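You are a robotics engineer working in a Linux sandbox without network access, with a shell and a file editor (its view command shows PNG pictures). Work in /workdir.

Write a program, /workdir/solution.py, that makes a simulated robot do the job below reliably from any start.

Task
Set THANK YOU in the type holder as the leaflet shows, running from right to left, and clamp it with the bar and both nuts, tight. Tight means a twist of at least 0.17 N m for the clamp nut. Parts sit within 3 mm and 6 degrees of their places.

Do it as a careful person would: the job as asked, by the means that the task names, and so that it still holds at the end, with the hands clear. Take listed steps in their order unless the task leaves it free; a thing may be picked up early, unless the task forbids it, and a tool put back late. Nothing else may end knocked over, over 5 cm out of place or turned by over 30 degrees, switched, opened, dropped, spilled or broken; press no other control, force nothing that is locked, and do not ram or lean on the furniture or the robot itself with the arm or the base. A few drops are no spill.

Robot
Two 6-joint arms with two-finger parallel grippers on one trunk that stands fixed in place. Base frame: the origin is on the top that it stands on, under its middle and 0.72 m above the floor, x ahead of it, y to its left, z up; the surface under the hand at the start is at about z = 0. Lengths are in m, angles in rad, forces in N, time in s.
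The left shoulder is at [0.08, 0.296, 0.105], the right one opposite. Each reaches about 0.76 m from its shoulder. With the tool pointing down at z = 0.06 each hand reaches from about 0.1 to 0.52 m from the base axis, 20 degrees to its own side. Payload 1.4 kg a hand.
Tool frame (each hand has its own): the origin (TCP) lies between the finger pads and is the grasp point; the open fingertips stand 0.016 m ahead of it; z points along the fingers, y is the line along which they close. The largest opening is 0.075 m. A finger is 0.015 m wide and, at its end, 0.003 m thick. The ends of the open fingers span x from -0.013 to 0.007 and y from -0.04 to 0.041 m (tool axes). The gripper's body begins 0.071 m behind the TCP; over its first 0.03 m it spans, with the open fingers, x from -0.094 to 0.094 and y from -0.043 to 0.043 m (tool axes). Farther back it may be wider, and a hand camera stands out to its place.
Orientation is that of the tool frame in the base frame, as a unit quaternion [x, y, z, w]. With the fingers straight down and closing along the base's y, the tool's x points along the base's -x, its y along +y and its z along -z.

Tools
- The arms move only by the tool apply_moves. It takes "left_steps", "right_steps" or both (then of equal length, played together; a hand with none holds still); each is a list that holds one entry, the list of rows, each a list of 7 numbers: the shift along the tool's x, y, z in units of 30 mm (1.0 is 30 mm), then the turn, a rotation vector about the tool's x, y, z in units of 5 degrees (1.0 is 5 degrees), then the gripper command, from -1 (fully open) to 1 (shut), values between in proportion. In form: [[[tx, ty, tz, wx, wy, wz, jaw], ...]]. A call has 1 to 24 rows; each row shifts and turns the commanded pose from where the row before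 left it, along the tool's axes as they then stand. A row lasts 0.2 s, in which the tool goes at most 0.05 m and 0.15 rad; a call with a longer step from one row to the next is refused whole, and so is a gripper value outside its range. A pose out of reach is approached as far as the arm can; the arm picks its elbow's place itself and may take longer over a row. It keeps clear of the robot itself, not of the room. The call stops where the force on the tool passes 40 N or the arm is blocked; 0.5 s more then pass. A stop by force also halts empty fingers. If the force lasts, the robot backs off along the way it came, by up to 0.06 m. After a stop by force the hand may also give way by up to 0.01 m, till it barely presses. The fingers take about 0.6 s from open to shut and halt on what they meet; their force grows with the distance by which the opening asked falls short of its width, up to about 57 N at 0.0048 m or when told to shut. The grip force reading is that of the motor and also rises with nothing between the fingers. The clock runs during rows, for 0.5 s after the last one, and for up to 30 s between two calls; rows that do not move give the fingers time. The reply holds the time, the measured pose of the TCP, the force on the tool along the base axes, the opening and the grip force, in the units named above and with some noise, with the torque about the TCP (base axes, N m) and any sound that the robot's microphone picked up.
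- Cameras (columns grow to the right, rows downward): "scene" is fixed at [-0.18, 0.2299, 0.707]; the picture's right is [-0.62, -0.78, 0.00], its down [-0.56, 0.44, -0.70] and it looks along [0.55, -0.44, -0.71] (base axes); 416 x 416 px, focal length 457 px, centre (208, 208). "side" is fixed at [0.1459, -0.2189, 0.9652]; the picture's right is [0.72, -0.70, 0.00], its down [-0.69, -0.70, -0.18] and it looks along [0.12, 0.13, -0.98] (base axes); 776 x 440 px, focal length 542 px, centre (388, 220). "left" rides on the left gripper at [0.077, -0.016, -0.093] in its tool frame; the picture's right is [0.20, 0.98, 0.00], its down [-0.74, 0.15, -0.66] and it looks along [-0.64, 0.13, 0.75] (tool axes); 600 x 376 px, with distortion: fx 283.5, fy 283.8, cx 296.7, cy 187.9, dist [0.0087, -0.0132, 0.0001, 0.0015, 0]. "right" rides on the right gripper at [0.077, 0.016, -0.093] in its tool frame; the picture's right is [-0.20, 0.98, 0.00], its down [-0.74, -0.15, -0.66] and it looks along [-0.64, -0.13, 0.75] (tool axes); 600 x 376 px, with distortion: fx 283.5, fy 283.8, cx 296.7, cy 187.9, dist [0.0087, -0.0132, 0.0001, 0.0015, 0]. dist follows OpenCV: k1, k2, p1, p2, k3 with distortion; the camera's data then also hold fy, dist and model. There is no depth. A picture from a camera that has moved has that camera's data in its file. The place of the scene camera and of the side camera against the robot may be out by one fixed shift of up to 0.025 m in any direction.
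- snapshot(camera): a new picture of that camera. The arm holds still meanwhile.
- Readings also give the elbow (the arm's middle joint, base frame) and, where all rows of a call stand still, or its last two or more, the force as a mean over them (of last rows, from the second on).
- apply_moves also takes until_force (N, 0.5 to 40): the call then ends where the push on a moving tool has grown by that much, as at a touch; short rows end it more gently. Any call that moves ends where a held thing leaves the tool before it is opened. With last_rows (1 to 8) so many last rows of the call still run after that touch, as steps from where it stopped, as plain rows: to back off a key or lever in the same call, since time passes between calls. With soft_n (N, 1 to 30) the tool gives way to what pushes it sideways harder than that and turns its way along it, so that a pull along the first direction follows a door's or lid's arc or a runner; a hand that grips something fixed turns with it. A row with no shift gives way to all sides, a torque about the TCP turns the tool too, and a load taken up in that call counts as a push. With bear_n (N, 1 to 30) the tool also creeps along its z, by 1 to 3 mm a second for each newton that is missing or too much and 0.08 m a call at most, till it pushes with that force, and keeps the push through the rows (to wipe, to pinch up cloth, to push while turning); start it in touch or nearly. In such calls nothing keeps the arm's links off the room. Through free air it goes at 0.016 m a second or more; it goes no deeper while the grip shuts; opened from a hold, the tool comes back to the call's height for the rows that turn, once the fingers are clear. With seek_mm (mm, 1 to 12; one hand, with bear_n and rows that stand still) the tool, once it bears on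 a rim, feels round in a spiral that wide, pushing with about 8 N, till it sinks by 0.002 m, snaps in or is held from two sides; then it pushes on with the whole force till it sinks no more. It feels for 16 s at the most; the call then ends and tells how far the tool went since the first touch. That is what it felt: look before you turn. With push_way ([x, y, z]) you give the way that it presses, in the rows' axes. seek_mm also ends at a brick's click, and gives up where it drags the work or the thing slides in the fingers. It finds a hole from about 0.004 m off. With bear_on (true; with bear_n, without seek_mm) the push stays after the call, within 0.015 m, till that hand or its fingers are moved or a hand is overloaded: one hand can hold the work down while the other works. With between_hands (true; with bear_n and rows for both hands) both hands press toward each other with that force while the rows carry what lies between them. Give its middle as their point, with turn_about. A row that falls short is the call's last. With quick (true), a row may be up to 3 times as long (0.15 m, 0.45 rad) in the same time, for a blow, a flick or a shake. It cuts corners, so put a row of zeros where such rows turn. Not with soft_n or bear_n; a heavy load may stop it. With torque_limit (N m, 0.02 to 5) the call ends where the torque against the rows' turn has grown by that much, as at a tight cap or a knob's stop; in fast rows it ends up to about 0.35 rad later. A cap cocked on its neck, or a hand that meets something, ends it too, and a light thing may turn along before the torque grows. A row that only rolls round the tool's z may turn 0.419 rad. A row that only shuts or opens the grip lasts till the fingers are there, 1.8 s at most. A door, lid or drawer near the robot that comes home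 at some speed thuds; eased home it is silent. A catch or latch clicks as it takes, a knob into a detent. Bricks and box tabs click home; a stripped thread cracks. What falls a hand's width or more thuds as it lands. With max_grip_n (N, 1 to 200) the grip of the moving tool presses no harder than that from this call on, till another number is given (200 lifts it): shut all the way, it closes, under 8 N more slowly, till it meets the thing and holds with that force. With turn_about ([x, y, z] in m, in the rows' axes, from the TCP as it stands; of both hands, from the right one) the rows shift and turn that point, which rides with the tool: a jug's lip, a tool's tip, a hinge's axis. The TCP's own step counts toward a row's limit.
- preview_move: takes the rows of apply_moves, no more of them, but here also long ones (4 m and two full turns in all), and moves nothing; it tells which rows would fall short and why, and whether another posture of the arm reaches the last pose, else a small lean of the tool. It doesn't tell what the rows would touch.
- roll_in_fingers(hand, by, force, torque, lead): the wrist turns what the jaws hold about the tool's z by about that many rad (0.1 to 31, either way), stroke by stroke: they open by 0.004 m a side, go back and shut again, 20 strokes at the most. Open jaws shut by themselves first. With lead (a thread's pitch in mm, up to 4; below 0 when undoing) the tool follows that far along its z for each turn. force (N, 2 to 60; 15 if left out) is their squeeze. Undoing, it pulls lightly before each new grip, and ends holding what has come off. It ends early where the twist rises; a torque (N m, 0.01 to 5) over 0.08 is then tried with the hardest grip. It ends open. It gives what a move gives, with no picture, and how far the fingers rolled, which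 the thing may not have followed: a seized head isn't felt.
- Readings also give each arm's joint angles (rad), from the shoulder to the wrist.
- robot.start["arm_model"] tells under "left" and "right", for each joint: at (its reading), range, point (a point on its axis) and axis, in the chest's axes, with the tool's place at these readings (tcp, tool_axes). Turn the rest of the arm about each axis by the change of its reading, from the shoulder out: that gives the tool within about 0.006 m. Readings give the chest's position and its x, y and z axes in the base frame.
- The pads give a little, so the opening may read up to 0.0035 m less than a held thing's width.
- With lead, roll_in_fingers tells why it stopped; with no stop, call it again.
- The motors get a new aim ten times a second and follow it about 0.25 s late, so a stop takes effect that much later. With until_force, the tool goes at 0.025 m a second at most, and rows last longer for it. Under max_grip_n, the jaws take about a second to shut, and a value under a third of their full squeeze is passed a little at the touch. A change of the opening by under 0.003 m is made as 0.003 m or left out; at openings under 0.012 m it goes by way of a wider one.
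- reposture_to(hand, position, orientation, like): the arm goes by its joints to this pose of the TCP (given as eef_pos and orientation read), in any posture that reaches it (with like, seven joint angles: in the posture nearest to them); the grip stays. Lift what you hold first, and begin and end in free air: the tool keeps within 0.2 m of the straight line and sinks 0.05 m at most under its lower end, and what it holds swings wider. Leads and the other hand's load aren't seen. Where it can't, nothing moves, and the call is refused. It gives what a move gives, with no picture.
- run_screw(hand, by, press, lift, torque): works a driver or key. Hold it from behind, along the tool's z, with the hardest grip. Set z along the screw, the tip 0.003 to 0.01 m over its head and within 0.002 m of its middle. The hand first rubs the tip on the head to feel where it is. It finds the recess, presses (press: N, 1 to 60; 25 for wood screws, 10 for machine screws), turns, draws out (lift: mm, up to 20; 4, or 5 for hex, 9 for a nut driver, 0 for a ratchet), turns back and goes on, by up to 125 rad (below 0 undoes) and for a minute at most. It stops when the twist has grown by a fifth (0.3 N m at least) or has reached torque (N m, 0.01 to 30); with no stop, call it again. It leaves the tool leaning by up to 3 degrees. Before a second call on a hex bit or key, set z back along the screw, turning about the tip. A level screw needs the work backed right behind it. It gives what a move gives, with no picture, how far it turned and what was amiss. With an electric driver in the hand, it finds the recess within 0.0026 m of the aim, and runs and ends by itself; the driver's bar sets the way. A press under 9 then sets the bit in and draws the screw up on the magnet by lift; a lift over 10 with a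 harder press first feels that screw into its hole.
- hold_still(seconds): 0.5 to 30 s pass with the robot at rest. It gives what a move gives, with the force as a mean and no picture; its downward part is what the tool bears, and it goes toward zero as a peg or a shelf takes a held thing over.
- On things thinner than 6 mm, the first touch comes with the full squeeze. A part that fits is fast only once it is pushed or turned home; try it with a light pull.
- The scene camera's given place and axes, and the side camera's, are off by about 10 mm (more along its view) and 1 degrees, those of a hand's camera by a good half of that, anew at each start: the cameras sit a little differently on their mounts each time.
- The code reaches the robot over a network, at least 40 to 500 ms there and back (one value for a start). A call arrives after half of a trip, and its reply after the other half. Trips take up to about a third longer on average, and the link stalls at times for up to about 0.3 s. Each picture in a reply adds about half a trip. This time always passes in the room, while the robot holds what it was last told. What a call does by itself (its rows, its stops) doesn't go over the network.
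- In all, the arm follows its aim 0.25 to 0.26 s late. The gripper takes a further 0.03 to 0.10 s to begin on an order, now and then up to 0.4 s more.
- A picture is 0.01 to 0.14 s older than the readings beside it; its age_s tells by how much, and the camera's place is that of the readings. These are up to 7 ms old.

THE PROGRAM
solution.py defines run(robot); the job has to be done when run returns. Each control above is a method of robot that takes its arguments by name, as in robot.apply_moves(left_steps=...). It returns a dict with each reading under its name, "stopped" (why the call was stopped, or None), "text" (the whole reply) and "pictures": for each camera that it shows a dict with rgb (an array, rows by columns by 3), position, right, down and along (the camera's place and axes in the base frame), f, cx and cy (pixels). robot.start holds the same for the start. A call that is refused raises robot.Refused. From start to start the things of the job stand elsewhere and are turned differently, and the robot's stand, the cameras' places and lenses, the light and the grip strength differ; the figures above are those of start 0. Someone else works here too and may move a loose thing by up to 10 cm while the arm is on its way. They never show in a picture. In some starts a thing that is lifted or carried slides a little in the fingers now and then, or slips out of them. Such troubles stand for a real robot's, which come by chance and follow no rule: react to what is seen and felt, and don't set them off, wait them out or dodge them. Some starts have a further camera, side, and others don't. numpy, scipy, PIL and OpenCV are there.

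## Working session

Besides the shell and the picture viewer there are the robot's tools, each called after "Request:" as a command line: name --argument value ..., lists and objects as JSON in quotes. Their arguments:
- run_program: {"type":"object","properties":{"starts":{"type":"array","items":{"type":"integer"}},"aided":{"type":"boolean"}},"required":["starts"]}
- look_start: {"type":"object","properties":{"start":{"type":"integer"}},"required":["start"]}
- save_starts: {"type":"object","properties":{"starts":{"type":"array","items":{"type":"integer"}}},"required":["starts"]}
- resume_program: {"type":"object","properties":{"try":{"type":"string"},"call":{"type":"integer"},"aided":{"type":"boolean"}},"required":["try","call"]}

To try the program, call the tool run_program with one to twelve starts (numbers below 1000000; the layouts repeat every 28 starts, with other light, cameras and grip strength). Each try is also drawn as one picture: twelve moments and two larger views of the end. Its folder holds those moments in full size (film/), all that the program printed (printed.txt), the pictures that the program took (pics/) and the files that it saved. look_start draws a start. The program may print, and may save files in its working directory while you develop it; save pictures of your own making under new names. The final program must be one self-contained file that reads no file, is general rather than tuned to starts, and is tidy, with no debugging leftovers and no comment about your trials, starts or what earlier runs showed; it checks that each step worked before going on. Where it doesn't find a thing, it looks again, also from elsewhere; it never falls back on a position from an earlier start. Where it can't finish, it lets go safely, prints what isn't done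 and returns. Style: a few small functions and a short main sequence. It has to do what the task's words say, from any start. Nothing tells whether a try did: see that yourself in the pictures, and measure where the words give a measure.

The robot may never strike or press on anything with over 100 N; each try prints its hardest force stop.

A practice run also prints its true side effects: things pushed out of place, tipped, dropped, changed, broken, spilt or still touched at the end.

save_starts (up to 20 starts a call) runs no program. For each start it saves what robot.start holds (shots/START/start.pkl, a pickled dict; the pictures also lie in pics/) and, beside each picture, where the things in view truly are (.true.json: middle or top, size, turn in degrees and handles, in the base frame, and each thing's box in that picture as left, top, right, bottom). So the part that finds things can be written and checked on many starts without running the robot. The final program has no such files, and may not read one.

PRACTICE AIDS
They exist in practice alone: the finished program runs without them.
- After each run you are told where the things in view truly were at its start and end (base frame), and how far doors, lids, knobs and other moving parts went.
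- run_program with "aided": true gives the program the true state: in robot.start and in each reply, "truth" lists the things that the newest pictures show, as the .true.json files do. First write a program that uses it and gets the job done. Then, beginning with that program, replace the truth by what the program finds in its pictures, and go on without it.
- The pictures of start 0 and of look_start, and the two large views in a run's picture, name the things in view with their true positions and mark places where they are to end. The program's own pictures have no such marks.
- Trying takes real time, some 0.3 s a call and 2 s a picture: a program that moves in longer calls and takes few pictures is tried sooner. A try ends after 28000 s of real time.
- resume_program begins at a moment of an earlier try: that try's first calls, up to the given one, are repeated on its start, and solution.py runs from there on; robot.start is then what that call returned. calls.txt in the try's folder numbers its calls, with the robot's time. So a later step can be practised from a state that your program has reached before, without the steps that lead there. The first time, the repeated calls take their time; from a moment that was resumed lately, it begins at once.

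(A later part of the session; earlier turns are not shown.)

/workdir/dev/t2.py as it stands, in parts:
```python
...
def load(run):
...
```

```bash
cd /workdir; cat src/a_geometry.py; cat src/b_view.py; cat dev/build.py dev/wrap.py
```

```text
"""Set THANK YOU in the type holder and clamp it with the bar and both nuts.

All poses are 4x4 matrices in the holder's frame: the origin lies on the table under the
holder's middle, x runs to the right along the slot, y away from the robot, z up. The hand
camera is located against the mat and the holder in every picture, which also calibrates
the arm; parts are found by fitting their edges.
"""
import itertools

import cv2
import numpy as np
from scipy.spatial import ConvexHull
from scipy.spatial.transform import Rotation

MM = 0.001
DEG = np.pi / 180
EX, EY, EZ = np.eye(3)


class Trouble(Exception):
    """A step did not work out."""


# ---------------------------------------------------------------- poses and solids

def unit(v):
    return v / (np.linalg.norm(v, axis=-1, keepdims=True) + 1e-12)


def frame(turn=(0, 0, 0), place=(0, 0, 0)):
    """Poses from rotation vectors and positions."""
    turn, place = np.broadcast_arrays(np.asarray(turn, float), np.asarray(place, float))
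    pose = np.zeros(turn.shape[:-1] + (4, 4))
    pose[..., :3, :3] = Rotation.from_rotvec(np.array(turn).reshape(-1, 3)).as_matrix().reshape(turn.shape + (3,))
    pose[..., :3, 3], pose[..., 3, 3] = place, 1
    return pose


def from_axes(x, z, place=(0, 0, 0)):
    """Poses with the given z axis and the x axis nearest to the given one."""
    x, z, place = np.broadcast_arrays(np.asarray(x, float), unit(np.asarray(z, float)), place)
    y = unit(np.cross(z, x))
    pose = frame(place=place)
    pose[..., :3, :3] = np.stack([np.cross(y, z), y, z], -1)
    return pose


def inv(pose):
    return np.linalg.inv(pose)


def carry(pose, points):
    return np.asarray(points) @ pose[..., :3, :3].swapaxes(-1, -2) + pose[..., None, :3, 3]


def gap(a, b):
    """Shift and rotation vector that lead from pose b to pose a."""
    turn = a[..., :3, :3] @ b[..., :3, :3].swapaxes(-1, -2)
    turn = Rotation.from_matrix(turn.reshape(-1, 3, 3)).as_rotvec().reshape(turn.shape[:-1])
    return np.concatenate([a[..., :3, 3] - b[..., :3, 3], turn], -1)


def nudge(pose, step):
    """The inverse of gap: shift a pose and turn it about its own origin."""
    moved = frame(step[..., 3:]) @ pose
    moved[..., :3, 3] = pose[..., :3, 3] + step[..., :3]
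    return moved


def shifted(pose, shift):
    return frame(place=shift) @ pose


def heading(angle):
    return np.stack([np.cos(angle), np.sin(angle), np.zeros_like(angle)], -1)


def grid(*axes):
    return np.stack(np.meshgrid(*axes, indexing='ij'), -1).reshape(-1, len(axes)).astype(float)


def outline(x, y, z):
    """The closed, counter-clockwise corner list of a level rectangle."""
    return np.array([[x[i], y[j], z] for i, j in ((0, 0), (1, 0), (1, 1), (0, 1), (0, 0))], float)


def along(lines, step):
    """Evenly spaced points and their directions on polylines, as an (n, 2, 3) array."""
    samples = []
    for line in lines:
        for a, b in itertools.pairwise(np.asarray(line, float)):
            n = max(1, round(np.linalg.norm(b - a) / step))
            samples += [(a + (b - a) * (k + .5) / n, unit(b - a)) for k in range(n)]
    return np.array(samples)


class Solid:
    """A convex body."""

    def __init__(self, corners):
        self.corners = np.asarray(corners, float)
        planes = np.unique(ConvexHull(self.corners).equations.round(6) + 0., axis=0)
        self.normals, self.offsets = planes[:, :3], planes[:, 3]

    def moved(self, pose):
        return Solid(carry(pose, self.corners))

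    def distance(self, points):
        """A lower bound of the distance, negative inside."""
        return (points @ self.normals.T + self.offsets).max(-1)

    def hides(self, points, eye, grow):
        """Whether the body, grown by a margin, stands between the points and the eye."""
        near = points @ self.normals.T + self.offsets - grow
        far = (eye @ self.normals.T + self.offsets - grow)[..., None, :]
        cross = near / np.where(near == far, 1e-12, near - far)
        return np.where(near > 0, np.where(far < near, cross, 2), 0).max(-1) < np.where(far > 0, np.where(near > 0, 0, cross), 1).min(-1)


def box(x, y, z):
    return Solid(grid(x, y, z))


# ---------------------------------------------------------------- the work place and the hand

MAT_X, MAT_Y, MAT_Z = (-.2692, .2694), (-.0797, .1692), .008
HOLDER_X, HOLDER_Y, HOLDER_Z = (-.1221, .1221), (-.0381, .0381), .030
SLOT_X, SLOT_Y = (-.0739, .0739), (-.01435, .0092)
HOLDER = box(HOLDER_X, HOLDER_Y, (MAT_Z, HOLDER_Z))
MAT_EDGES = along([outline(MAT_X, MAT_Y, MAT_Z)], .005)
HOLDER_EDGES = along([outline(HOLDER_X, HOLDER_Y, HOLDER_Z)[::-1]], .003)
SLOT_EDGES = along([outline(SLOT_X, SLOT_Y, HOLDER_Z)], .002)
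MAT_LINES = along([[(x, -.075, MAT_Z), (x, .165, MAT_Z)] for x in .0195 + .0254 * np.arange(-11, 10)] +
                  [[(-.265, y, MAT_Z), (.265, y, MAT_Z)] for y in .0075 + .0254 * np.arange(-3, 7)], .008)

OPEN = .075
TIP, FRONT = .016, .0065
FINGER_OUTER = MM * np.array([(6.5, 3.22, 15), (6.5, 5.18, 4), (6.5, 6.96, -6), (6.5, 9.59, -15),
                              (6.5, 15.85, -30), (6.5, 20.83, -42)])
FINGER_INNER = MM * np.array([(6.5, 0, 16), (-4.7, 0, 16), (-23.73, .47, -5), (-43.55, 1.55, -30)])
FINGER = [MM * np.array(part) for part in (
    [(6.5, 0, 16), (-4.7, 0, 16), (6.5, 3, 16), (-4.7, 3, 16), (6.5, 1, -10), (6.5, 7.7, -10), (-27.7, .7, -10), (-27.7, 7.7, -10)],
    [(6.5, 1, -10), (6.5, 7.7, -10), (-27.7, .7, -10), (-27.7, 7.7, -10), (6.5, 3, -48), (6.5, 24.5, -48), (-62, 3, -48), (-62, 24.5, -48)],
    [(6.5, 3, -48), (6.5, 25.5, -48), (-94, 3, -52), (-94, 25.5, -52), (6.5, 3, -71), (6.5, 25.5, -71), (-94, 3, -71), (-94, 25.5, -71)])]
PALM = box((-.094, .016), (-.065, .065), (-.105, -.0635))


def both_fingers(points, width):
    return [points * [1, side, 1] + [0, side * width / 2, 0] for side in (1, -1)]


def hand_solids(width):
    return [Solid(corners) for part in FINGER for corners in both_fingers(part, width)] + [PALM]


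# ---------------------------------------------------------------- pictures and edge fitting

def blur(image, sigma):
    return cv2.GaussianBlur(image, (0, 0), sigma)


def slopes(image):
    return cv2.Sobel(image, -1, 1, 0, scale=1 / 8), cv2.Sobel(image, -1, 0, 1, scale=1 / 8)


def doubled(normal):
    """Directions with their angle doubled, so that opposite ones agree."""
    x, y = normal[..., 0], normal[..., 1]
    return np.stack([x * x - y * y, 2 * x * y], -1)


class View:
    """A picture with its camera's pose and the hand that stands in front of it."""

    def __init__(self, picture, width=OPEN):
        self.picture, self.rgb = picture, np.asarray(picture['rgb'])
        self.size = np.array(self.rgb.shape[1::-1])
        self.focal = np.array([picture['f'], picture.get('fy', picture['f'])])
        self.centre = np.array([picture['cx'], picture['cy']]) - .5
        self.dist = np.array(picture.get('dist', np.zeros(5)), float)
        self.read = self.pose = from_axes(picture['right'], picture['along'], picture['position'])
        self.width, self.mount, self.fields = width, None, {}

    @property
    def eye(self):
        return self.pose[:3, 3]

    @property
    def tool(self):
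        return self.pose @ inv(self.mount)

    def project(self, points):
        local = (points - self.eye) @ self.pose[:3, :3]
        flat = np.clip(local[..., :2] / np.maximum(local[..., 2:], 1e-3), -3, 3)
        x, y = flat[..., 0], flat[..., 1]
        r = np.minimum(x * x + y * y, 2.2)
        k1, k2, p1, p2, k3 = self.dist
        gain = 1 + r * (k1 + r * (k2 + r * k3))
        bent = [x * gain + 2 * p1 * x * y + p2 * (r + 2 * x * x), y * gain + p1 * (r + 2 * y * y) + 2 * p2 * x * y]
        return np.stack(bent, -1) * self.focal + self.centre

    def inside(self, pixels, border=3):
        return ((pixels > border) & (pixels < self.size - 1 - border)).all(-1)

    def sample(self, image, pixels):
        """Read an image of any scale at pixel positions."""
        at = ((pixels + .5) * (image.shape[1] / self.size[0]) - .5).astype(np.float32).reshape(-1, 2)
        rows = np.resize(at, (len(at) // 1024 + 1, 1024, 2))
        values = cv2.remap(image, rows, None, cv2.INTER_LINEAR).reshape((-1,) + image.shape[2:])
        return values[:len(at)].reshape(pixels.shape[:-1] + image.shape[2:])

    def field(self, name):
        if name not in self.fields:
            self.fields[name] = getattr(self, name)().astype(np.float32)
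        return self.fields[name]

    def free(self):
        """1 where the room is seen, 0 on the hand and at the picture's border."""
        mask = np.ones(self.rgb.shape[:2], np.uint8)
        if self.mount is not None:
            for solid in hand_solids(self.width):
                pixels = self.project(carry(self.tool, solid.corners)).round().astype(np.int32)
                cv2.fillConvexPoly(mask, cv2.convexHull(pixels), 0)
        return cv2.erode(mask, np.ones((7, 7)), borderValue=0)

    def greenness(self):
        red, green, _ = cv2.split(blur(self.rgb.astype(np.float32), 1))
        return (green - red) / (green + red + 20)

    def borders(self):
        """The slope of the greenness: the outlines of the mat and of what lies on it."""
        return np.dstack(slopes(self.field('greenness'))) * self.field('free')[..., None] / .025

    def lines(self):
        """Thin bright lines, by strength and doubled direction."""
        gx, gy = slopes(np.log(blur(self.rgb.astype(np.float32).mean(2), .8) + 15))
        (xx, xy), (_, yy) = slopes(gx), slopes(gy)
        return np.dstack([yy - xx, -2 * xy]) / .008

    def edges(self):
        """Colour edges at twice the resolution, by strength and doubled direction."""
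        image = cv2.resize(blur(self.rgb.astype(np.float32), .6), None, fx=2, fy=2, interpolation=cv2.INTER_CUBIC)
        gx, gy = slopes(image)
        field = blur(np.dstack([(gx * gx - gy * gy).sum(2), 2 * (gx * gy).sum(2)]), .8)
        field /= np.sqrt(np.linalg.norm(field, axis=2, keepdims=True)) + 1e-6
        return field / (.03 * cv2.resize(blur(self.rgb.astype(np.float32).mean(2), 5) + 40, None, fx=2, fy=2))[..., None]

    def rough(self):
        """Edges of capped strength, blurred for a search."""
        field = self.field('edges')
        return cv2.resize(blur(field / np.maximum(1, np.linalg.norm(field, axis=2, keepdims=True)), 2), tuple(self.size))

    def sees(self, points, solids=()):
        """Whether points are in the picture and hidden neither by the hand nor by the solids."""
        seen = self.inside(self.project(points))
        for solid in solids:
            seen[seen] = ~solid.hides(points[seen], self.eye, -.2 * MM)
        if self.mount is not None:
            doubt = seen & (self.sample(self.field('free'), self.project(points)) < .5)
            local, hidden = carry(inv(self.tool), points[doubt]), False
            for solid in hand_solids(self.width):
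                hidden = hidden | solid.hides(local, self.mount[:3, 3], .5 * MM)
            seen[doubt] = ~hidden
        return seen

    def normals(self, points, directions):
        """Pixels of edge points, the edges' normals there, and their length in pixels per metre."""
        pixels = self.project(points)
        run = (self.project(points + 1e-4 * directions) - pixels) / 1e-4
        return pixels, unit(run[..., ::-1] * [-1, 1]), np.linalg.norm(run, axis=-1)

    def hits(self, name, points, directions, reach):
        """Where a field peaks across model edges.

        Gives each point's pixels per metre of shift along the three axes, and the offsets and
        strengths of the peaks on its normal.
        """
        pixels, normal, _ = self.normals(points, directions)
        step = .5 if reach < 5 else 1
        offsets = np.arange(-reach - step, reach + 1.5 * step, step)
        values = self.sample(self.field(name), pixels[..., None, :] + offsets[:, None] * normal[..., None, :])
        values = np.einsum('...sk,...k->...s', values, (normal if name == 'borders' else doubled(normal)).astype(np.float32))
        a, b, c = values[..., :-2], values[..., 1:-1], values[..., 2:]
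        strength = np.where((b > a) & (b >= c) & (b > .2), np.minimum(b, 1 + .1 * b), 0)
        place = offsets[1:-1] + step * .5 * (a - c) / np.minimum(a - 2 * b + c, -1e-6)
        best = np.argsort(-strength, -1)[..., :3 if reach < 10 else 8]
        lever = [((self.project(points + 1e-5 * axis) - pixels) * normal).sum(-1) / 1e-5 for axis in np.eye(3)]
        return np.stack(lever, -1), np.take_along_axis(place, best, -1), np.take_along_axis(strength, best, -1)


def twist_rows(lever, points, pivot):
    """How edge points move across their edges as their body shifts, and turns about a pivot."""
    return np.concatenate([lever, np.cross(points - pivot, lever)], -1)


def settle(rows, places, strengths, sigmas, stiffness, pull, weights=1.):
    """The step that best lays edge points on their peaks, with ever narrower matching.

    Gives the step, the information matrix and each point's support, from 0 to about 1.
    """
    step = np.zeros(rows.shape[:-2] + rows.shape[-1:])
    for sigma in sigmas:
        miss = places - rows @ step[..., None]
        share = strengths * np.exp(-.5 * (miss / sigma) ** 2)
        share *= np.asarray(weights)[..., None] / (share.sum(-1, keepdims=True) + .25) / sigma ** 2
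        information = (rows.swapaxes(-1, -2) * share.sum(-1)[..., None, :]) @ rows + stiffness
        force = ((share * places).sum(-1)[..., None] * rows).sum(-2) + pull
        step = np.linalg.solve(information, force[..., None])[..., 0]
    miss = places - rows @ step[..., None]
    return step, information, (np.minimum(strengths, 1) * np.exp(-.5 * (miss / sigma) ** 2)).max(-1)


def landmarks(view, reach):
    """The mat's and the holder's edges in a view: rows for the camera's pose, and the peaks."""
    kinds = [('borders', MAT_EDGES), ('borders', HOLDER_EDGES)] if reach > 10 else [
        ('borders', MAT_EDGES), ('edges', HOLDER_EDGES), ('edges', SLOT_EDGES), ('lines', MAT_LINES)]
    found = []
    for name, model in kinds:
        points, directions = model[view.sees(model[:, 0], [HOLDER])].swapaxes(0, 1)
        lever, places, strengths = view.hits(name, points, directions, reach)
        found.append((-twist_rows(lever, points, view.eye), places, strengths))
    return [np.concatenate(column) for column in zip(*found)]


def find_mat(pictures):
    """The holder's frame in the robot's, roughly, from the fixed cameras."""
    cells = grid(np.arange(-.3, .9, .01), np.arange(-.8, .8, .01), [MAT_Z])
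    green = []
    for view in map(View, pictures):
        pixels = view.project(cells)
        green.append(np.clip(view.sample(view.field('greenness'), pixels) * 8, -.5, 1) * view.inside(pixels))
    green = np.mean(green, 0).reshape(120, 160).astype(np.float32)
    best = []
    for angle in np.arange(0, 360, 2) * DEG:
        x, y, _ = (grid(np.arange(-35, 36), np.arange(-35, 36), [0]) * .01 @ frame(angle * EZ)[:3, :3]).T
        beyond = np.maximum(np.abs(x) - MAT_X[1], np.abs(y - np.mean(MAT_Y)) - np.ptp(MAT_Y) / 2)
        holder = (np.abs(x) < HOLDER_X[1]) & (np.abs(y) < HOLDER_Y[1])
        match = cv2.filter2D(green, -1, np.where(holder, -1., np.where(beyond < 0, 1., -1. * (beyond < .04))).reshape(71, 71))
        match = np.where(cells @ heading(angle + np.pi / 2) > 0, match.ravel(), -np.inf)
        best.append((match.max(), angle, cells[match.argmax()] * [1, 1, 0]))
    _, angle, place = max(best, key=lambda entry: entry[0])
    return frame(angle * EZ, place)


def find_mount(views, nominal):
    """The hand camera's true pose in the tool frame, from the open fingers in its pictures."""
    lines = [FINGER_OUTER[:3], FINGER_OUTER[3:], FINGER_INNER, MM * np.array([(6.5, .7, 16), (6.5, 2.2, 16)])]
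    points, directions = along([side for line in lines for side in both_fingers(line, OPEN)], 1.5 * MM).swapaxes(0, 1)
    view = View(dict(views[0].picture))
    view.pose = nominal
    view.fields = {name: np.median([other.field(name) for other in views], 0) for name in ('edges', 'rough')}
    shifts = grid(*[np.arange(-24, 25, 1.5) * MM] * 3)
    wanted = doubled(view.normals(points, directions)[1])
    score = [(view.sample(view.fields['rough'], view.project(points - part[:, None])) * wanted).sum((1, 2))
             for part in np.array_split(shifts, 16)]
    view.pose = shifted(nominal, shifts[np.concatenate(score).argmax()])
    stiffness = np.diag(np.repeat([.02, .003], 3) ** -2)
    for reach in (4, 3, 2):
        lever, places, strengths = view.hits('edges', points, directions, reach)
        step, _, support = settle(-twist_rows(lever, points, view.eye), places, strengths,
                                  np.geomspace(reach / 2, .5, 5), stiffness, stiffness @ gap(nominal, view.pose))
        view.pose = nudge(view.pose, step)
    if support.mean() < .5:
        raise Trouble('the fingers are not recognised in the hand camera')
    return view.pose
import sys,glob
src=''.join(open(f).read() for f in sorted(glob.glob('/workdir/src/*.py')))
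open('/workdir/dev/main.py','w').write(src)
mode=sys.argv[1] if len(sys.argv)>1 else 'main'
if mode=='final': open('/workdir/solution.py','w').write(src)
elif mode!='none':
    exp='' if mode=='main' else open(f'/workdir/dev/{mode}.py').read()
    wrap=open('/workdir/dev/wrap.py').read()
    open('/workdir/solution.py','w').write(src+'\n'+exp+'\n'+wrap)
print(len(src.splitlines()),'lines')
import pickle as _pk, sys as _sys, time as _time, traceback as _tb
class _Logged:
    def __init__(s,robot):
        s._r=robot;s.start=robot.start;s.Refused=robot.Refused;s._f=open('log.pkl','wb');s.n=0;s._put('start',{},robot.start)
    def _put(s,name,kw,r):
        if isinstance(r,dict) and r.get('pictures') and name!='start':
            r=dict(r);r['pictures']={c:{k:v for k,v in p.items() if k!='rgb'} for c,p in r['pictures'].items()}
        _pk.dump((name,kw,r),s._f);s._f.flush()
    def __getattr__(s,name):
        def call(**kw):
            s.n+=1
            try: r=getattr(s._r,name)(**kw)
            except s.Refused as e:
                s._put(name,kw,str(e));raise
            s._put(name,kw,r);return r
        return call
_run=run
def run(robot):
    cv2.setNumThreads(1)
    lg=_Logged(robot);out=_sys.stdout;f=open('out.txt','w',buffering=1)
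    class Tee:
        fresh=True
        def write(s,t):
            f.write((f'[{lg.n}] ' if s.fresh else '')+t);s.fresh=t.endswith('\n')
        def flush(s): pass
    _sys.stdout=Tee();t=_time.time()
    np.set_printoptions(suppress=True,linewidth=200,precision=2)
    try: _run(lg)
    except Exception: f.write(_tb.format_exc());out.write(_tb.format_exc()[-600:])
    finally:
        _sys.stdout=out;f.close();print('real',round(_time.time()-t),'cpu',round(_time.process_time()),'|',open('out.txt').read().strip().split('\n')[-1][:200])
```

```bash
cd /workdir; cat dev/kin.py dev/vis.py dev/montage.py dev/truth.py; cat solution.py; ls runs/008_start7 runs/008_start7/pics | head -30; cat start0/pics/000_scene.true.json 2>/dev/null | head -c 1500; ls shots/7 shots/7/pics
```

```text
import numpy as np
from scipy.spatial.transform import Rotation as Rot
def T(R=np.eye(3),p=(0,0,0)):
    M=np.eye(4);M[:3,:3]=R;M[:3,3]=p;return M
def rv(v): return Rot.from_rotvec(v).as_matrix()
def pose(r,h): return T(Rot.from_quat(r[h+'_orientation']).as_matrix(),r[h+'_eef_pos'])
def joints(r,h): return np.delete(r[h+'_joint angles'],2)
def down(yaw,pitch=0,roll=0):
    return Rot.from_euler('z',yaw,degrees=True).as_matrix()@np.diag([-1.,1,-1])@Rot.from_euler('yx',[pitch,roll],degrees=True).as_matrix()
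def ortho(R):
    u,_,v=np.linalg.svd(R);return u@v
def err(A,B): return np.r_[A[:3,3]-B[:3,3],Rot.from_matrix(A[:3,:3]@B[:3,:3].T).as_rotvec()]
class Kin:
    def __init__(s,start,h):
        m=start['arm_model'][h]; c=np.array(start['chest position'])
        d=lambda k:np.delete(np.array(m[k],float),2,0)
        s.at=d('at');s.range=d('range');s.pt=d('point')+c;s.ax=d('axis');s.ax/=np.linalg.norm(s.ax,axis=1)[:,None]
        s.tool=T(ortho(np.array(m['tool_axes']).T),np.array(m['tcp'])+c)
    def fk(s,q,jac=False):
        M=np.eye(4);A=[];P=[]
        for a,p,d in zip(s.ax,s.pt,q-s.at):
            A.append(M[:3,:3]@a);P.append(M[:3,:3]@p+M[:3,3])
            R=rv(a*d);M=M@T(R,p-R@p)
        M=M@s.tool
        if not jac: return M
        A=np.array(A);P=np.array(P)
        return M,np.vstack([np.cross(A,M[:3,3]-P).T,A.T])
    def ik(s,G,q):
        q=np.array(q,float)
        for i in range(60):
            M,J=s.fk(q,True);e=err(G,M)
            if np.abs(e).max()<1e-6:break
            d=np.linalg.solve(J.T@J+1e-5*np.eye(6),J.T@e);q=q+d*min(1,0.4/np.abs(d).max())
        return q
def rows(A,B,jaw,step=0.03,turn=0.14):
    R=A[:3,:3];d=B[:3,3]-A[:3,3]
    v=Rot.from_matrix(R.T@B[:3,:3]).as_rotvec()
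    n=max(1,int(np.ceil(max(np.linalg.norm(d)/step,np.linalg.norm(v)/turn))))
    return [[float(x) for x in (*((R@rv(v*k/n)).T@d/n/0.03),*(v/n/np.radians(5)),jaw)] for k in range(n)]
class Hand:
    def __init__(s,robot,h,log):
        s.rb=robot;s.h=h;s.r=robot.start;s.cmd=pose(s.r,h);s.jaw=-1;s.log=log
        if 'arm_model' in robot.start: s.k=Kin(robot.start,h)
    def go(s,G,jaw=None,still=0,**kw):
        if jaw is not None:s.jaw=jaw
        rs=rows(s.cmd,G,s.jaw)+[[0]*6+[s.jaw]]*still
        for i in range(0,len(rs),24): s.r=s.rb.apply_moves(**{s.h+'_steps':[rs[i:i+24]]},**kw)
        s.cmd=G;s.log.append(dict(kind='move',hand=s.h,cmd=G,jaw=s.jaw,r={k:v for k,v in s.r.items() if k!='pictures'}))
        return s.r
    def snap(s,cam=None):
        q=s.rb.snapshot(camera=cam or s.h)
        s.log.append(dict(kind='pic',hand=s.h,cam=cam or s.h,cmd=s.cmd,jaw=s.jaw,r={k:v for k,v in s.r.items() if k!='pictures'},pic=q['pictures'][cam or s.h],truth=q.get('truth')))
import numpy as np, cv2, pickle
from kin import *
class Pic:
    def __init__(s,d):
        s.rgb=d['rgb'];s.img=d['rgb'].astype(np.float32)
        s.read=T(ortho(np.c_[d['right'],d['down'],d['along']]),d['position']);s.pose=s.read.copy()
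        s.f=np.array([d['f'],d.get('fy',d['f'])]);s.c=np.array([d['cx'],d['cy']]);s.dist=np.array(d.get('dist',np.zeros(5)),float)
        s.model=d.get('model')
    def px(s,C):
        x,y=C[...,0]/C[...,2],C[...,1]/C[...,2];r=np.minimum(x*x+y*y,2.2);k1,k2,p1,p2,k3=s.dist
        g=1+r*(k1+r*(k2+r*k3))
        return np.stack([x*g+2*p1*x*y+p2*(r+2*x*x),y*g+p1*(r+2*y*y)+2*p2*x*y],-1)*s.f+s.c-OFF
    def cam(s,P,pose=None):
        M=s.pose if pose is None else pose
        return (P-M[:3,3])@M[:3,:3]
    def proj(s,P,pose=None): return s.px(s.cam(P,pose))
    def rays(s,uv):
        K=np.array([[s.f[0],0,s.c[0]-OFF],[0,s.f[1],s.c[1]-OFF],[0,0,1]])
        n=cv2.undistortPoints(np.array(uv,float).reshape(-1,1,2),K,s.dist)[:,0]
        return np.c_[n,np.ones(len(n))]@s.pose[:3,:3].T
    def onplane(s,uv,z):
        d=s.rays(uv);o=s.pose[:3,3];return o+d*((z-o[2])/d[:,2])[:,None]
    def at(s,uv,img=None):
        uv=np.asarray(uv,np.float32);sh=uv.shape[:-1];m=uv.reshape(-1,sh[-1],2)
        o=cv2.remap(s.img if img is None else img,m,None,cv2.INTER_LINEAR,borderMode=cv2.BORDER_REPLICATE)
        return o.reshape(sh+o.shape[2:])
OFF=0.5
def ap(M,P): return np.asarray(P)@M[:3,:3].T+M[:3,3]
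def rz(a): return rv([0,0,a])
def rect(x0,x1,y0,y1,z): 
    c=np.array([[x0,y0,z],[x1,y0,z],[x1,y1,z],[x0,y1,z]]);return [(c[i],c[(i+1)%4]) for i in range(4)]
def draw(pic,segs,scale=1,col=(0,0,255),im=None,M=np.eye(4)):
    if im is None: im=cv2.resize(pic.rgb[...,::-1].copy(),None,fx=scale,fy=scale,interpolation=cv2.INTER_CUBIC)
    for a,b in segs:
        P=ap(M,np.linspace(a,b,30));C=pic.cam(P);ok=(C[:,2]>0.02)&(np.abs(C[:,:2]).max(1)<1.3*C[:,2])
        if ok.sum()<2: continue
        u=(pic.px(C[ok])+0.5)*scale-0.5
        cv2.polylines(im,[(u*16).astype(np.int32)],False,col,1,cv2.LINE_AA,4)
    return im
def ortho_view(pic,z,x0,x1,y0,y1,res,M=np.eye(4)):
    X,Y=np.meshgrid(np.arange(x0,x1,res),np.arange(y1,y0,-res))
    C=pic.cam(ap(M,np.stack([X,Y,X*0+z],-1)));u=pic.px(C);u[(C[...,2]<0.02)|(np.abs(C[...,:2]).max(-1)>1.3*C[...,2])]=-9
    return cv2.remap(pic.rgb,u.astype(np.float32),None,cv2.INTER_CUBIC)

def sample(segs,step):
    P=[];D=[]
    for a,b in segs:
        a,b=np.array(a,float),np.array(b,float);l=np.linalg.norm(b-a);n=max(1,int(round(l/step)))
        P.append(a+(b-a)*((np.arange(n)+.5)/n)[:,None]);D.append(np.tile((b-a)/l,(n,1)))
    return np.vstack(P),np.vstack(D)
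def skew(v):
    z=v[...,0]*0;return np.stack([np.stack([z,-v[...,2],v[...,1]],-1),np.stack([v[...,2],z,-v[...,0]],-1),np.stack([-v[...,1],v[...,0],z],-1)],-2)
def normals(pic,P,D):
    u=pic.proj(P);t=pic.proj(P+D*1e-4)-u;t/=np.linalg.norm(t,axis=-1,keepdims=True)+1e-12
    return u,np.stack([-t[...,1],t[...,0]],-1),t
def grad3(pic,P,n):
    u=pic.proj(P)
    return np.stack([((pic.proj(P+e*1e-5)-u)*n).sum(-1)/1e-5 for e in np.eye(3)],-1)
def inview(pic,P,m=3):
    C=pic.cam(P);u=pic.px(C);h,w=pic.rgb.shape[:2]
    ok=(C[:,2]>0.03)&(np.abs(C[:,:2]).max(1)<1.3*C[:,2])&(u[:,0]>m)&(u[:,0]<w-1-m)&(u[:,1]>m)&(u[:,1]<h-1-m)
    if getattr(pic,'mask',None) is not None: ok&=pic.at(u,pic.mask)==0
    return ok
def profile(pic,u,n,t,r,img=None,step=0.5,spread=(-2,-1,0,1,2)):
    d=np.arange(-r,r+step/2,step)
    return d,sum(pic.at(u[:,None]+d[None,:,None]*n[:,None]+k*t[:,None],img) for k in spread)/len(spread)
def move(M,x,c):
    R=rv(x[3:]);return T(R,c-R@c+x[:3])@M
import cv2, numpy as np, sys, glob, os
def montage(files, cols, scale=1.0, out='tmp/m.png', labels=None):
    ims=[cv2.imread(f) if isinstance(f,str) else f for f in files]
    ims=[cv2.resize(i,None,fx=scale,fy=scale,interpolation=cv2.INTER_AREA if scale<1 else cv2.INTER_CUBIC) for i in ims]
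    h=max(i.shape[0] for i in ims); w=max(i.shape[1] for i in ims)
    rows=(len(ims)+cols-1)//cols
    M=np.zeros((rows*h,cols*w,3),np.uint8)
    for k,i in enumerate(ims):
        if i.ndim==2: i=cv2.cvtColor(i,cv2.COLOR_GRAY2BGR)
        r,c=divmod(k,cols); M[r*h:r*h+i.shape[0],c*w:c*w+i.shape[1]]=i
        lab=labels[k] if labels else (files[k][-30:] if isinstance(files[k],str) else str(k))
        cv2.putText(M,lab,(c*w+3,r*h+14),0,0.45,(0,255,255),1)
    cv2.imwrite(out,M)
if __name__=='__main__':
    montage(sys.argv[4:],int(sys.argv[2]),float(sys.argv[3]),sys.argv[1])
import json,glob,numpy as np,pickle,os
def things(s):
    d={}
    best=[]
    for f in glob.glob(f'/workdir/shots/{s}/pics/*.true.json'):
        for t in json.load(open(f))['things']:
            k=(t['name'],tuple(t['centre']))
            d.setdefault(k,t)
    return list(d.values())
STARTS=sorted(int(os.path.basename(p)) for p in glob.glob('/workdir/shots/*'))
if __name__=='__main__':
    for s in STARTS:
        T=things(s)
        H=[t for t in T if t['name']=='type holder'][0]
        B=[t for t in T if 'board' in t['name']][0]
        a=np.radians(H['yaw']); R=np.array([[np.cos(a),np.sin(a)],[-np.sin(a),np.cos(a)]])
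        o=[]
        for t in sorted(T,key=lambda t:t['name']):
            if t is H or t is B: continue
            p=R@(np.array(t['centre'][:2])-H['centre'][:2])*1000
            n=t['name'].replace('letter ','').replace(' type','').replace('blank spacer','_').replace('clamp ','')
            o.append(f"{n}({p[0]:.0f},{p[1]:.0f},{(t['yaw']-H['yaw']+180)%360-180:.0f}"+(f",T{t['tilt']}" if t['tilt'] else '')+(",off" if t['foot_top_z'][0]<0.004 else '')+")")
        pb=R@(np.array(B['centre'][:2])-H['centre'][:2])*1000
        print(s,H['centre'][:2],H['yaw'],'B',pb.round(),B['yaw'],len(T),' '.join(o))
import sys,pickle
sys.path.insert(0,'/workdir/dev')
from kin import *
def run(robot):
    log=[dict(kind='start',r=robot.start)]
    R=Hand(robot,'right',log);L=Hand(robot,'left',log)
    TR=robot.start['truth']
    H=[t for t in TR if t['name']=='type holder'][0]
    W=T(rv([0,0,np.radians(H['yaw'])]),[*H['centre'][:2],0])
    L.go(T(down(0),[0.2,0.36,0.13]))
    q=joints(R.r,'right')
    def go(G,jaw=None):
        nonlocal q
        q1=R.k.ik(G,q)
        if np.abs(err(G,R.k.fk(q1))).max()>1e-4 or (q1<R.k.range[:,0]+0.1).any() or (q1>R.k.range[:,1]-0.06).any() or q1[2]<0.4: return False
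        R.go(R.k.fk((q+q1)/2)) if abs(q1[5]-q[5])>2 else None
        q=q1;R.go(G,jaw,still=3)
        assert 'reach' not in R.r['text'],R.r['text']
        return True
    for jaw in (-1,-.75,-.5,-.25,0,.25,.5,.75,1,-1):
        go(T(down(0,10),[0.30,-0.42,0.10]),jaw);R.snap()
    for t in TR:
        if 'board' in t['name']: continue
        c=np.array(t['centre'])
        spots=[c]
        if 'bar' in t['name'] or 'holder' in t['name']:
            d=rv([0,0,np.radians(t['yaw'])])[:,0];spots=[c+d*k for k in(-.104,-.05,.05,.104)]
        for c in spots:
            for yaw in (-50,10,70,130):
                Rm=down(yaw);p=np.r_[c[:2],0.07]-Rm[:,0]*.03
                if (np.linalg.inv(W)@np.r_[p-Rm[:,0]*.09,1])[1]>.2: continue
                if go(T(Rm,p)):R.snap()
    pickle.dump(log,open('log.pkl','wb'))
runs/008_start7:
calls.txt
film
film.png
log.pkl
pics
printed.txt
solution.py

runs/008_start7/pics:
000_left.json
000_left.png
000_right.json
000_right.png
000_scene.json
000_scene.png
000_side.json
000_side.png
003_right.json
003_right.png
006_right.json
006_right.png
008_right.json
008_right.png
010_right.json
010_right.png
013_right.json
013_right.png
015_right.json
015_right.png
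shots/7:
pics
start.pkl

shots/7/pics:
000_left.json
000_left.png
000_left.true.json
000_right.json
000_right.png
000_right.true.json
000_scene.json
000_scene.png
000_scene.true.json
000_side.json
000_side.png
000_side.true.json
```

View /workdir/start0/pics/000_side.png

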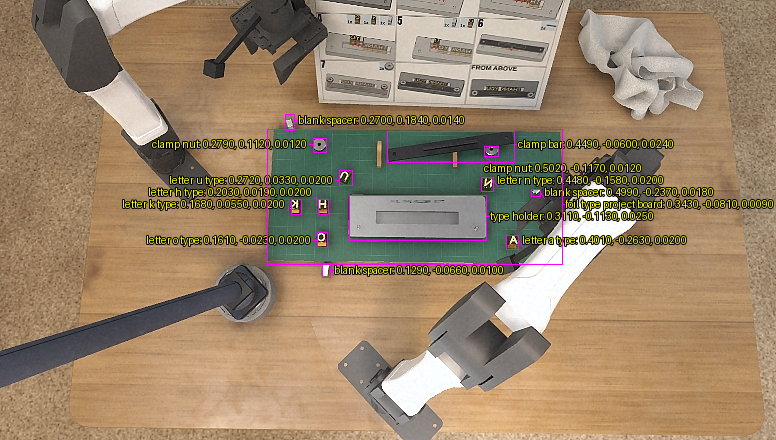

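```bash
cd /workdir; python3 dev/truth.py; cat shots/7/pics/000_side.true.json | python3 -c "
import json,sys
d=json.load(sys.stdin)
for t in d['things']: print(t)
"
```

```text
0 [0.311, -0.113] -45.0 B [ 0. 45.] -45.0 16 _(-162,-95,174,off) _(-239,181,14,T29,off) _(221,45,-146) bar(60,135,-172,T5) nut(-182,136,0) nut(138,132,93) a(170,-42,0) h(-170,17,0) k(-220,18,0) n(129,65,170) o(-170,-42,0) t(265,22,-143) u(-131,76,157) y(265,-59,129)
1 [0.311, -0.113] -45.0 B [ 0. 45.] -45.0 16 _(-190,-141,-86,off) _(-244,183,29,T21,off) _(268,86,3) bar(0,120,0) nut(-182,136,0) nut(138,107,44) a(153,-42,163) h(-170,17,0) k(-220,18,0) n(182,79,45) o(-170,-42,0) t(246,27,-66) u(-136,62,98) y(221,-42,0)
2 [0.29, -0.25] -90.0 B [ 0. 45.] -90.0 16 _(-155,-175,122,off) _(-220,78,0) _(282,99,-12,T90,off) bar(0,120,0) nut(-150,137,-153) nut(204,144,88) a(155,-61,9) h(-160,14,86) k(-220,18,0) n(170,78,0) o(-155,-39,93) t(279,62,-3,off) u(-109,82,54) y(295,-36,82,T90,off)
3 [0.311, -0.113] -45.0 B [ 0. 45.] -45.0 16 _(-144,-99,74,T90,off) _(-220,77,0) _(227,129,121) bar(0,120,0) nut(-153,183,91,off) nut(110,156,-156) a(153,-27,43) h(-163,-1,152) k(-220,18,0) n(144,81,109) o(-170,-42,0) t(284,78,101,T25,off) u(-120,79,-5) y(294,-76,-103,T90,off)
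4 [0.311, -0.113] -45.0 B [ 0. 45.] -45.0 16 _(-152,-200,157,off) _(-220,77,0) _(289,108,135,T90,off) bar(12,199,178,T138,off) nut(-182,136,0) nut(213,98,16) a(170,-42,0) h(-170,17,0) k(-220,18,0) n(136,82,-87) o(-168,-66,-2) t(250,22,8) u(-170,78,0) y(221,-42,0)
5 [0.311, -0.113] -45.0 B [ 0. 45.] -45.0 16 _(-132,-144,-163,off) _(-295,200,159,off) _(242,23,57) bar(13,136,23,T23) nut(-163,186,-63,off) nut(144,166,137) a(161,-59,1) h(-170,17,0) k(-220,18,0) n(170,119,172) o(-148,-30,99) t(284,61,-180,T90,off) u(-149,87,42) y(196,-50,-138)
6 [0.311, -0.184] -45.0 B [ 0. 45.] -45.0 16 _(-192,-88,74,off) _(-221,78,0) _(250,82,107) bar(0,120,0) nut(-182,137,0) nut(163,168,-116) a(170,-42,0) h(-151,8,136) k(-220,18,0) n(146,72,160) o(-170,-42,0) t(263,-27,-33) u(-107,65,24) y(238,-66,12)
7 [0.311, -0.113] -45.0 B [ 0. 45.] -45.0 16 _(-143,-154,-35,off) _(-220,77,0) _(158,15,60) bar(0,120,0) nut(-184,185,9,off) nut(117,154,-54) a(170,-42,0) h(-170,17,0) k(-220,18,0) n(126,72,20) o(-170,-42,0) t(267,17,-141) u(-146,81,89) y(254,-42,137)
8 [0.311, -0.113] -45.0 B [ 0. 45.] -45.0 16 _(-137,-160,-83,off) _(-248,202,52,off) _(268,-32,-128) bar(9,172,-7,T17,off) nut(-182,136,0) nut(202,115,122) a(179,-67,15) h(-170,17,0) k(-220,18,0) n(183,71,-149) o(-154,-31,27) t(240,36,82) u(-141,85,109) y(221,-42,0)
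9 [0.311, -0.113] -45.0 B [ 0. 45.] -45.0 16 _(-194,-135,140,off) _(-258,187,-176,T90,off) _(264,-16,-3) bar(0,120,0) nut(-158,137,-107) nut(106,153,-49) a(170,-42,0) h(-170,17,0) k(-220,18,0) n(183,54,-125) o(-170,-42,0) t(249,23,29) u(-148,57,78) y(266,-59,79)
10 [0.311, -0.113] -45.0 B [ 0. 45.] -45.0 16 _(-132,-92,-16,T25,off) _(-293,186,133,off) _(254,114,-117) bar(0,120,0) nut(-182,136,0) nut(191,174,37,T35,off) a(170,-42,0) h(-170,17,0) k(-220,18,0) n(185,37,-161) o(-171,-57,0) t(220,18,0) u(-153,83,-43) y(221,-42,0)
12 [0.311, -0.113] -45.0 B [ 0. 45.] -45.0 16 _(-127,-97,29,T90,off) _(-220,77,0) _(288,127,-33,T90,off) bar(-9,128,147) nut(-160,132,33) nut(146,175,120,T32,off) a(157,-54,-24) h(-158,-1,-134) k(-220,18,0) n(178,106,-30) o(-170,-42,0) t(220,18,0) u(-146,68,117) y(221,-42,0)
13 [0.311, -0.184] -45.0 B [ 0. 45.] -45.0 16 _(-215,-89,-79,off) _(-221,78,0) _(276,44,176,off) bar(-13,105,-17,T3) nut(-151,173,-28,T41,off) nut(168,175,-96,T32,off) a(177,-18,105) h(-170,18,0) k(-220,18,0) n(167,65,-6) o(-146,-53,163) t(221,37,-59) u(-165,71,-113) y(226,-66,60)
14 [0.346, -0.148] -45.0 B [ 1. 45.] -45.0 16 _(-190,-101,-155,T90,off) _(-219,78,0) _(256,86,-22) bar(1,120,0) nut(-181,137,0) nut(216,112,-16) a(161,-57,160) h(-161,19,-114) k(-219,17,0) n(126,69,73) o(-170,-42,0) t(265,47,-74) u(-127,66,80) y(198,-57,36)
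15 [0.276, -0.219] -45.0 B [-0. 45.] -45.0 16 _(-105,-124,114,off) _(-272,201,-112,off) _(247,157,99) bar(-7,110,-11) nut(-182,136,0) nut(167,126,-78) a(165,-67,-8) h(-170,17,0) k(-220,18,0) n(196,59,-123) o(-170,-42,0) t(286,31,-95,T90,off) u(-154,91,-120) y(235,-56,85)
16 [0.311, -0.113] -45.0 B [ 0. 45.] -45.0 16 _(-107,-200,-67,off) _(-226,197,-140,off) _(260,79,167) bar(0,120,0) nut(-182,136,0) nut(134,131,159) a(170,-42,0) h(-170,17,0) k(-220,18,0) n(194,63,54) o(-170,-42,0) t(282,28,69,T32,off) u(-170,78,0) y(244,-66,18)
17 [0.295, -0.095] -45.0 B [ 0. 45.] -45.0 16 _(-220,-43,0) _(-220,77,0) _(250,97,-67) bar(-21,194,-2,off) nut(-182,137,0) nut(182,138,0) a(159,-26,97) h(-170,17,0) k(-220,18,0) n(203,59,20) o(-149,-59,-110) t(301,93,142,off) u(-114,87,92) y(220,-42,0)
18 [0.311, -0.113] -45.0 B [ 0. 45.] -45.0 16 _(-109,-190,167,off) _(-220,77,0) _(239,143,-36) bar(0,120,0) nut(-208,184,-1,off) nut(113,187,117,off) a(221,-21,0) h(-170,17,0) k(-220,18,0) n(203,66,0) o(-144,-26,6) t(244,29,36) u(-144,103,-45) y(262,-47,-135)
19 [0.311, -0.113] -45.0 B [ 0. 45.] -45.0 16 _(-161,-160,169,off) _(-220,77,0) _(251,165,105) bar(45,158,17,T13,off) nut(-160,132,19) nut(149,142,-110) a(170,-42,0) h(-150,1,-63) k(-220,18,0) n(99,75,-49) o(-143,-69,-67) t(227,59,-81) u(-151,90,-45) y(221,-42,0)
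20 [0.311, -0.113] -45.0 B [ 0. 45.] -45.0 16 _(-151,-91,-7,T27,off) _(-220,77,0) _(225,136,-180) bar(29,166,-15,T19,off) nut(-182,136,0) nut(154,141,64) a(170,-42,0) h(-170,17,0) k(-220,18,0) n(111,70,113) o(-170,-42,0) t(251,30,-49) u(-170,78,0) y(221,-42,0)
21 [0.311, -0.113] -45.0 B [ 0. 45.] -45.0 16 _(-117,-97,-116,T90,off) _(-220,77,0) _(280,178,103,off) bar(0,120,0) nut(-184,187,135,off) nut(198,177,78,T29,off) a(170,-42,0) h(-170,17,0) k(-220,18,0) n(170,77,0) o(-170,-42,0) t(247,59,-61) u(-170,78,0) y(221,-42,0)
22 [0.311, -0.113] -45.0 B [ 0. 45.] -45.0 16 _(-218,-88,-17,T35,off) _(-220,77,0) _(259,21,-108) bar(-16,147,-12,T3) nut(-182,136,0) nut(213,185,179,off) a(170,-42,0) h(-144,-2,172) k(-220,18,0) n(182,33,-86) o(-170,-42,0) t(220,18,0) u(-170,78,0) y(241,-63,-144)
23 [0.311, -0.113] -45.0 B [ 0. 45.] -45.0 16 _(-141,-91,-154,T37,off) _(-220,77,0) _(250,23,-1) bar(0,120,0) nut(-198,190,177,off) nut(169,189,-58,off) a(155,-18,-103) h(-170,17,0) k(-220,18,0) n(185,54,-142) o(-170,-42,0) t(220,18,0) u(-120,81,91) y(224,-56,-115)
24 [0.311, -0.113] -45.0 B [ 0. 45.] -45.0 16 _(-124,-120,-172,off) _(-220,77,0) _(263,134,-166) bar(0,120,0) nut(-182,188,-77,off) nut(107,143,98) a(153,-38,25) h(-170,17,0) k(-220,18,0) n(200,59,51) o(-170,-42,0) t(220,18,0) u(-134,66,-105) y(267,-37,169)
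25 [0.311, -0.101] -46.0 B [-0. 45.] -46.0 16 _(-130,-218,114,off) _(-221,75,0) _(286,142,23,off) bar(0,120,0) nut(-183,135,0) nut(177,129,52) a(170,-42,0) h(-166,5,82) k(-220,15,0) n(181,58,-138) o(-142,-65,-108) t(284,-36,66,off) u(-110,81,96) y(220,-41,0)
26 [0.311, -0.113] -45.0 B [ 0. 45.] -45.0 16 _(-180,-135,39,off) _(-238,194,68,off) _(231,152,52) bar(16,177,0,T29,off) nut(-160,130,-118) nut(117,116,0) a(185,-23,90) h(-151,2,-92) k(-220,18,0) n(133,71,-117) o(-170,-42,0) t(281,-8,79,T31,off) u(-152,88,-75) y(240,-54,-177)
27 [0.276, -0.219] -45.0 B [-0. 45.] -45.0 16 _(-179,-95,-102,T90,off) _(-220,77,0) _(263,116,155) bar(46,163,-4) nut(-166,173,9,T41,off) nut(117,185,-140,off) a(170,-42,0) h(-170,17,0) k(-220,18,0) n(148,49,-95) o(-170,-42,0) t(234,33,132) u(-145,88,33) y(220,-43,0)
28 [0.311, -0.113] -45.0 B [ 0. 45.] -45.0 16 _(-162,-95,174,off) _(-239,181,14,T29,off) _(221,45,-146) bar(60,135,-172,T5) nut(-182,136,0) nut(138,132,93) a(170,-42,0) h(-170,17,0) k(-220,18,0) n(129,65,170) o(-170,-42,0) t(265,22,-143) u(-131,76,157) y(265,-59,129)
29 [0.311, -0.113] -45.0 B [ 0. 45.] -45.0 16 _(-190,-141,-86,off) _(-244,183,29,T21,off) _(268,86,3) bar(0,120,0) nut(-182,136,0) nut(138,107,44) a(153,-42,163) h(-170,17,0) k(-220,18,0) n(182,79,45) o(-170,-42,0) t(246,27,-66) u(-136,62,98) y(221,-42,0)
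39 [0.311, -0.113] -45.0 B [ 0. 45.] -45.0 16 _(-110,-74,-64) _(-220,77,0) _(223,110,-117) bar(18,161,-10,T22,off) nut(-182,136,0) nut(126,187,-14,off) a(170,-42,0) h(-170,17,0) k(-220,18,0) n(196,69,-90) o(-170,-42,0) t(220,18,0) u(-146,71,51) y(221,-42,0)
{'name': 'type holder', 'centre': [0.311, -0.113, 0.025], 'size': [0.244, 0.076, 0.034], 'yaw': -45.0, 'tilt': 0, 'foot_top_z': [0.008, 0.042], 'box': [317, 247, 468, 320]}
{'name': 'blank spacer', 'centre': [0.101, -0.121, 0.01], 'size': [0.01, 0.023, 0.02], 'yaw': -80.0, 'tilt': 0, 'foot_top_z': [0.0, 0.02], 'box': [484, 234, 497, 248]}
{'name': 'letter t type', 'centre': [0.512, -0.29, 0.02], 'size': [0.013, 0.023, 0.023], 'yaw': 174.0, 'tilt': 0, 'foot_top_z': [0.008, 0.031], 'box': [240, 245, 251, 263]}
{'name': 'letter h type', 'centre': [0.203, 0.019, 0.02], 'size': [0.015, 0.023, 0.023], 'yaw': -45.0, 'tilt': 0, 'foot_top_z': [0.008, 0.031], 'box': [484, 306, 496, 325]}
{'name': 'letter a type', 'centre': [0.401, -0.263, 0.02], 'size': [0.016, 0.023, 0.023], 'yaw': -45.0, 'tilt': 0, 'foot_top_z': [0.008, 0.031], 'box': [302, 235, 316, 252]}
{'name': 'letter n type', 'centre': [0.451, -0.151, 0.02], 'size': [0.015, 0.023, 0.023], 'yaw': -25.0, 'tilt': 0, 'foot_top_z': [0.008, 0.031], 'box': [301, 289, 312, 306]}
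{'name': 'letter k type', 'centre': [0.168, 0.055, 0.02], 'size': [0.014, 0.023, 0.023], 'yaw': -45.0, 'tilt': 0, 'foot_top_z': [0.008, 0.031], 'box': [515, 314, 528, 332]}
{'name': 'blank spacer', 'centre': [0.21, 0.097, 0.018], 'size': [0.01, 0.023, 0.02], 'yaw': -45.0, 'tilt': 0, 'foot_top_z': [0.008, 0.028], 'box': [511, 346, 521, 364]}
{'name': 'letter y type', 'centre': [0.461, -0.322, 0.02], 'size': [0.014, 0.023, 0.023], 'yaw': 92.0, 'tilt': 0, 'foot_top_z': [0.008, 0.031], 'box': [261, 225, 276, 241]}
{'name': 'letter o type', 'centre': [0.161, -0.023, 0.02], 'size': [0.016, 0.023, 0.023], 'yaw': -45.0, 'tilt': 0, 'foot_top_z': [0.008, 0.031], 'box': [490, 278, 503, 296]}
{'name': 'letter u type', 'centre': [0.265, 0.048, 0.02], 'size': [0.014, 0.023, 0.023], 'yaw': 44.0, 'tilt': 0, 'foot_top_z': [0.008, 0.031], 'box': [459, 335, 477, 353]}
{'name': 'blank spacer', 'centre': [0.433, -0.214, 0.018], 'size': [0.01, 0.023, 0.02], 'yaw': 15.0, 'tilt': 0, 'foot_top_z': [0.008, 0.028], 'box': [297, 260, 310, 276]}
{'name': 'clamp bar', 'centre': [0.396, -0.028, 0.024], 'size': [0.232, 0.024, 0.012], 'yaw': -45.0, 'tilt': 0, 'foot_top_z': [0.018, 0.03], 'box': [297, 314, 444, 366]}
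{'name': 'clamp nut', 'centre': [0.312, 0.148, 0.004], 'size': [0.024, 0.024, 0.008], 'yaw': -36.0, 'tilt': 0, 'foot_top_z': [0.0, 0.009], 'box': [469, 407, 488, 426]}
{'name': 'clamp nut', 'centre': [0.503, -0.087, 0.012], 'size': [0.024, 0.024, 0.008], 'yaw': -99.0, 'tilt': 0, 'foot_top_z': [0.008, 0.017], 'box': [283, 333, 299, 349]}
{'name': 'foil type project board', 'centre': [0.343, -0.081, 0.009], 'size': [0.54, 0.25, 0.018], 'yaw': -45.0, 'tilt': 0, 'foot_top_z': [0.0, 0.018], 'box': [200, 222, 558, 414]}
```

```bash
cd /workdir; ls runs/008_start7/pics/*right.png | wc -l; python3 dev/montage.py tmp/m.png 3 1.0 $(ls runs/008_start7/pics/*right.png | sed -n '12p;20p;28p;36p;44p;52p;60p;66p;72p')
```

```text
63
```

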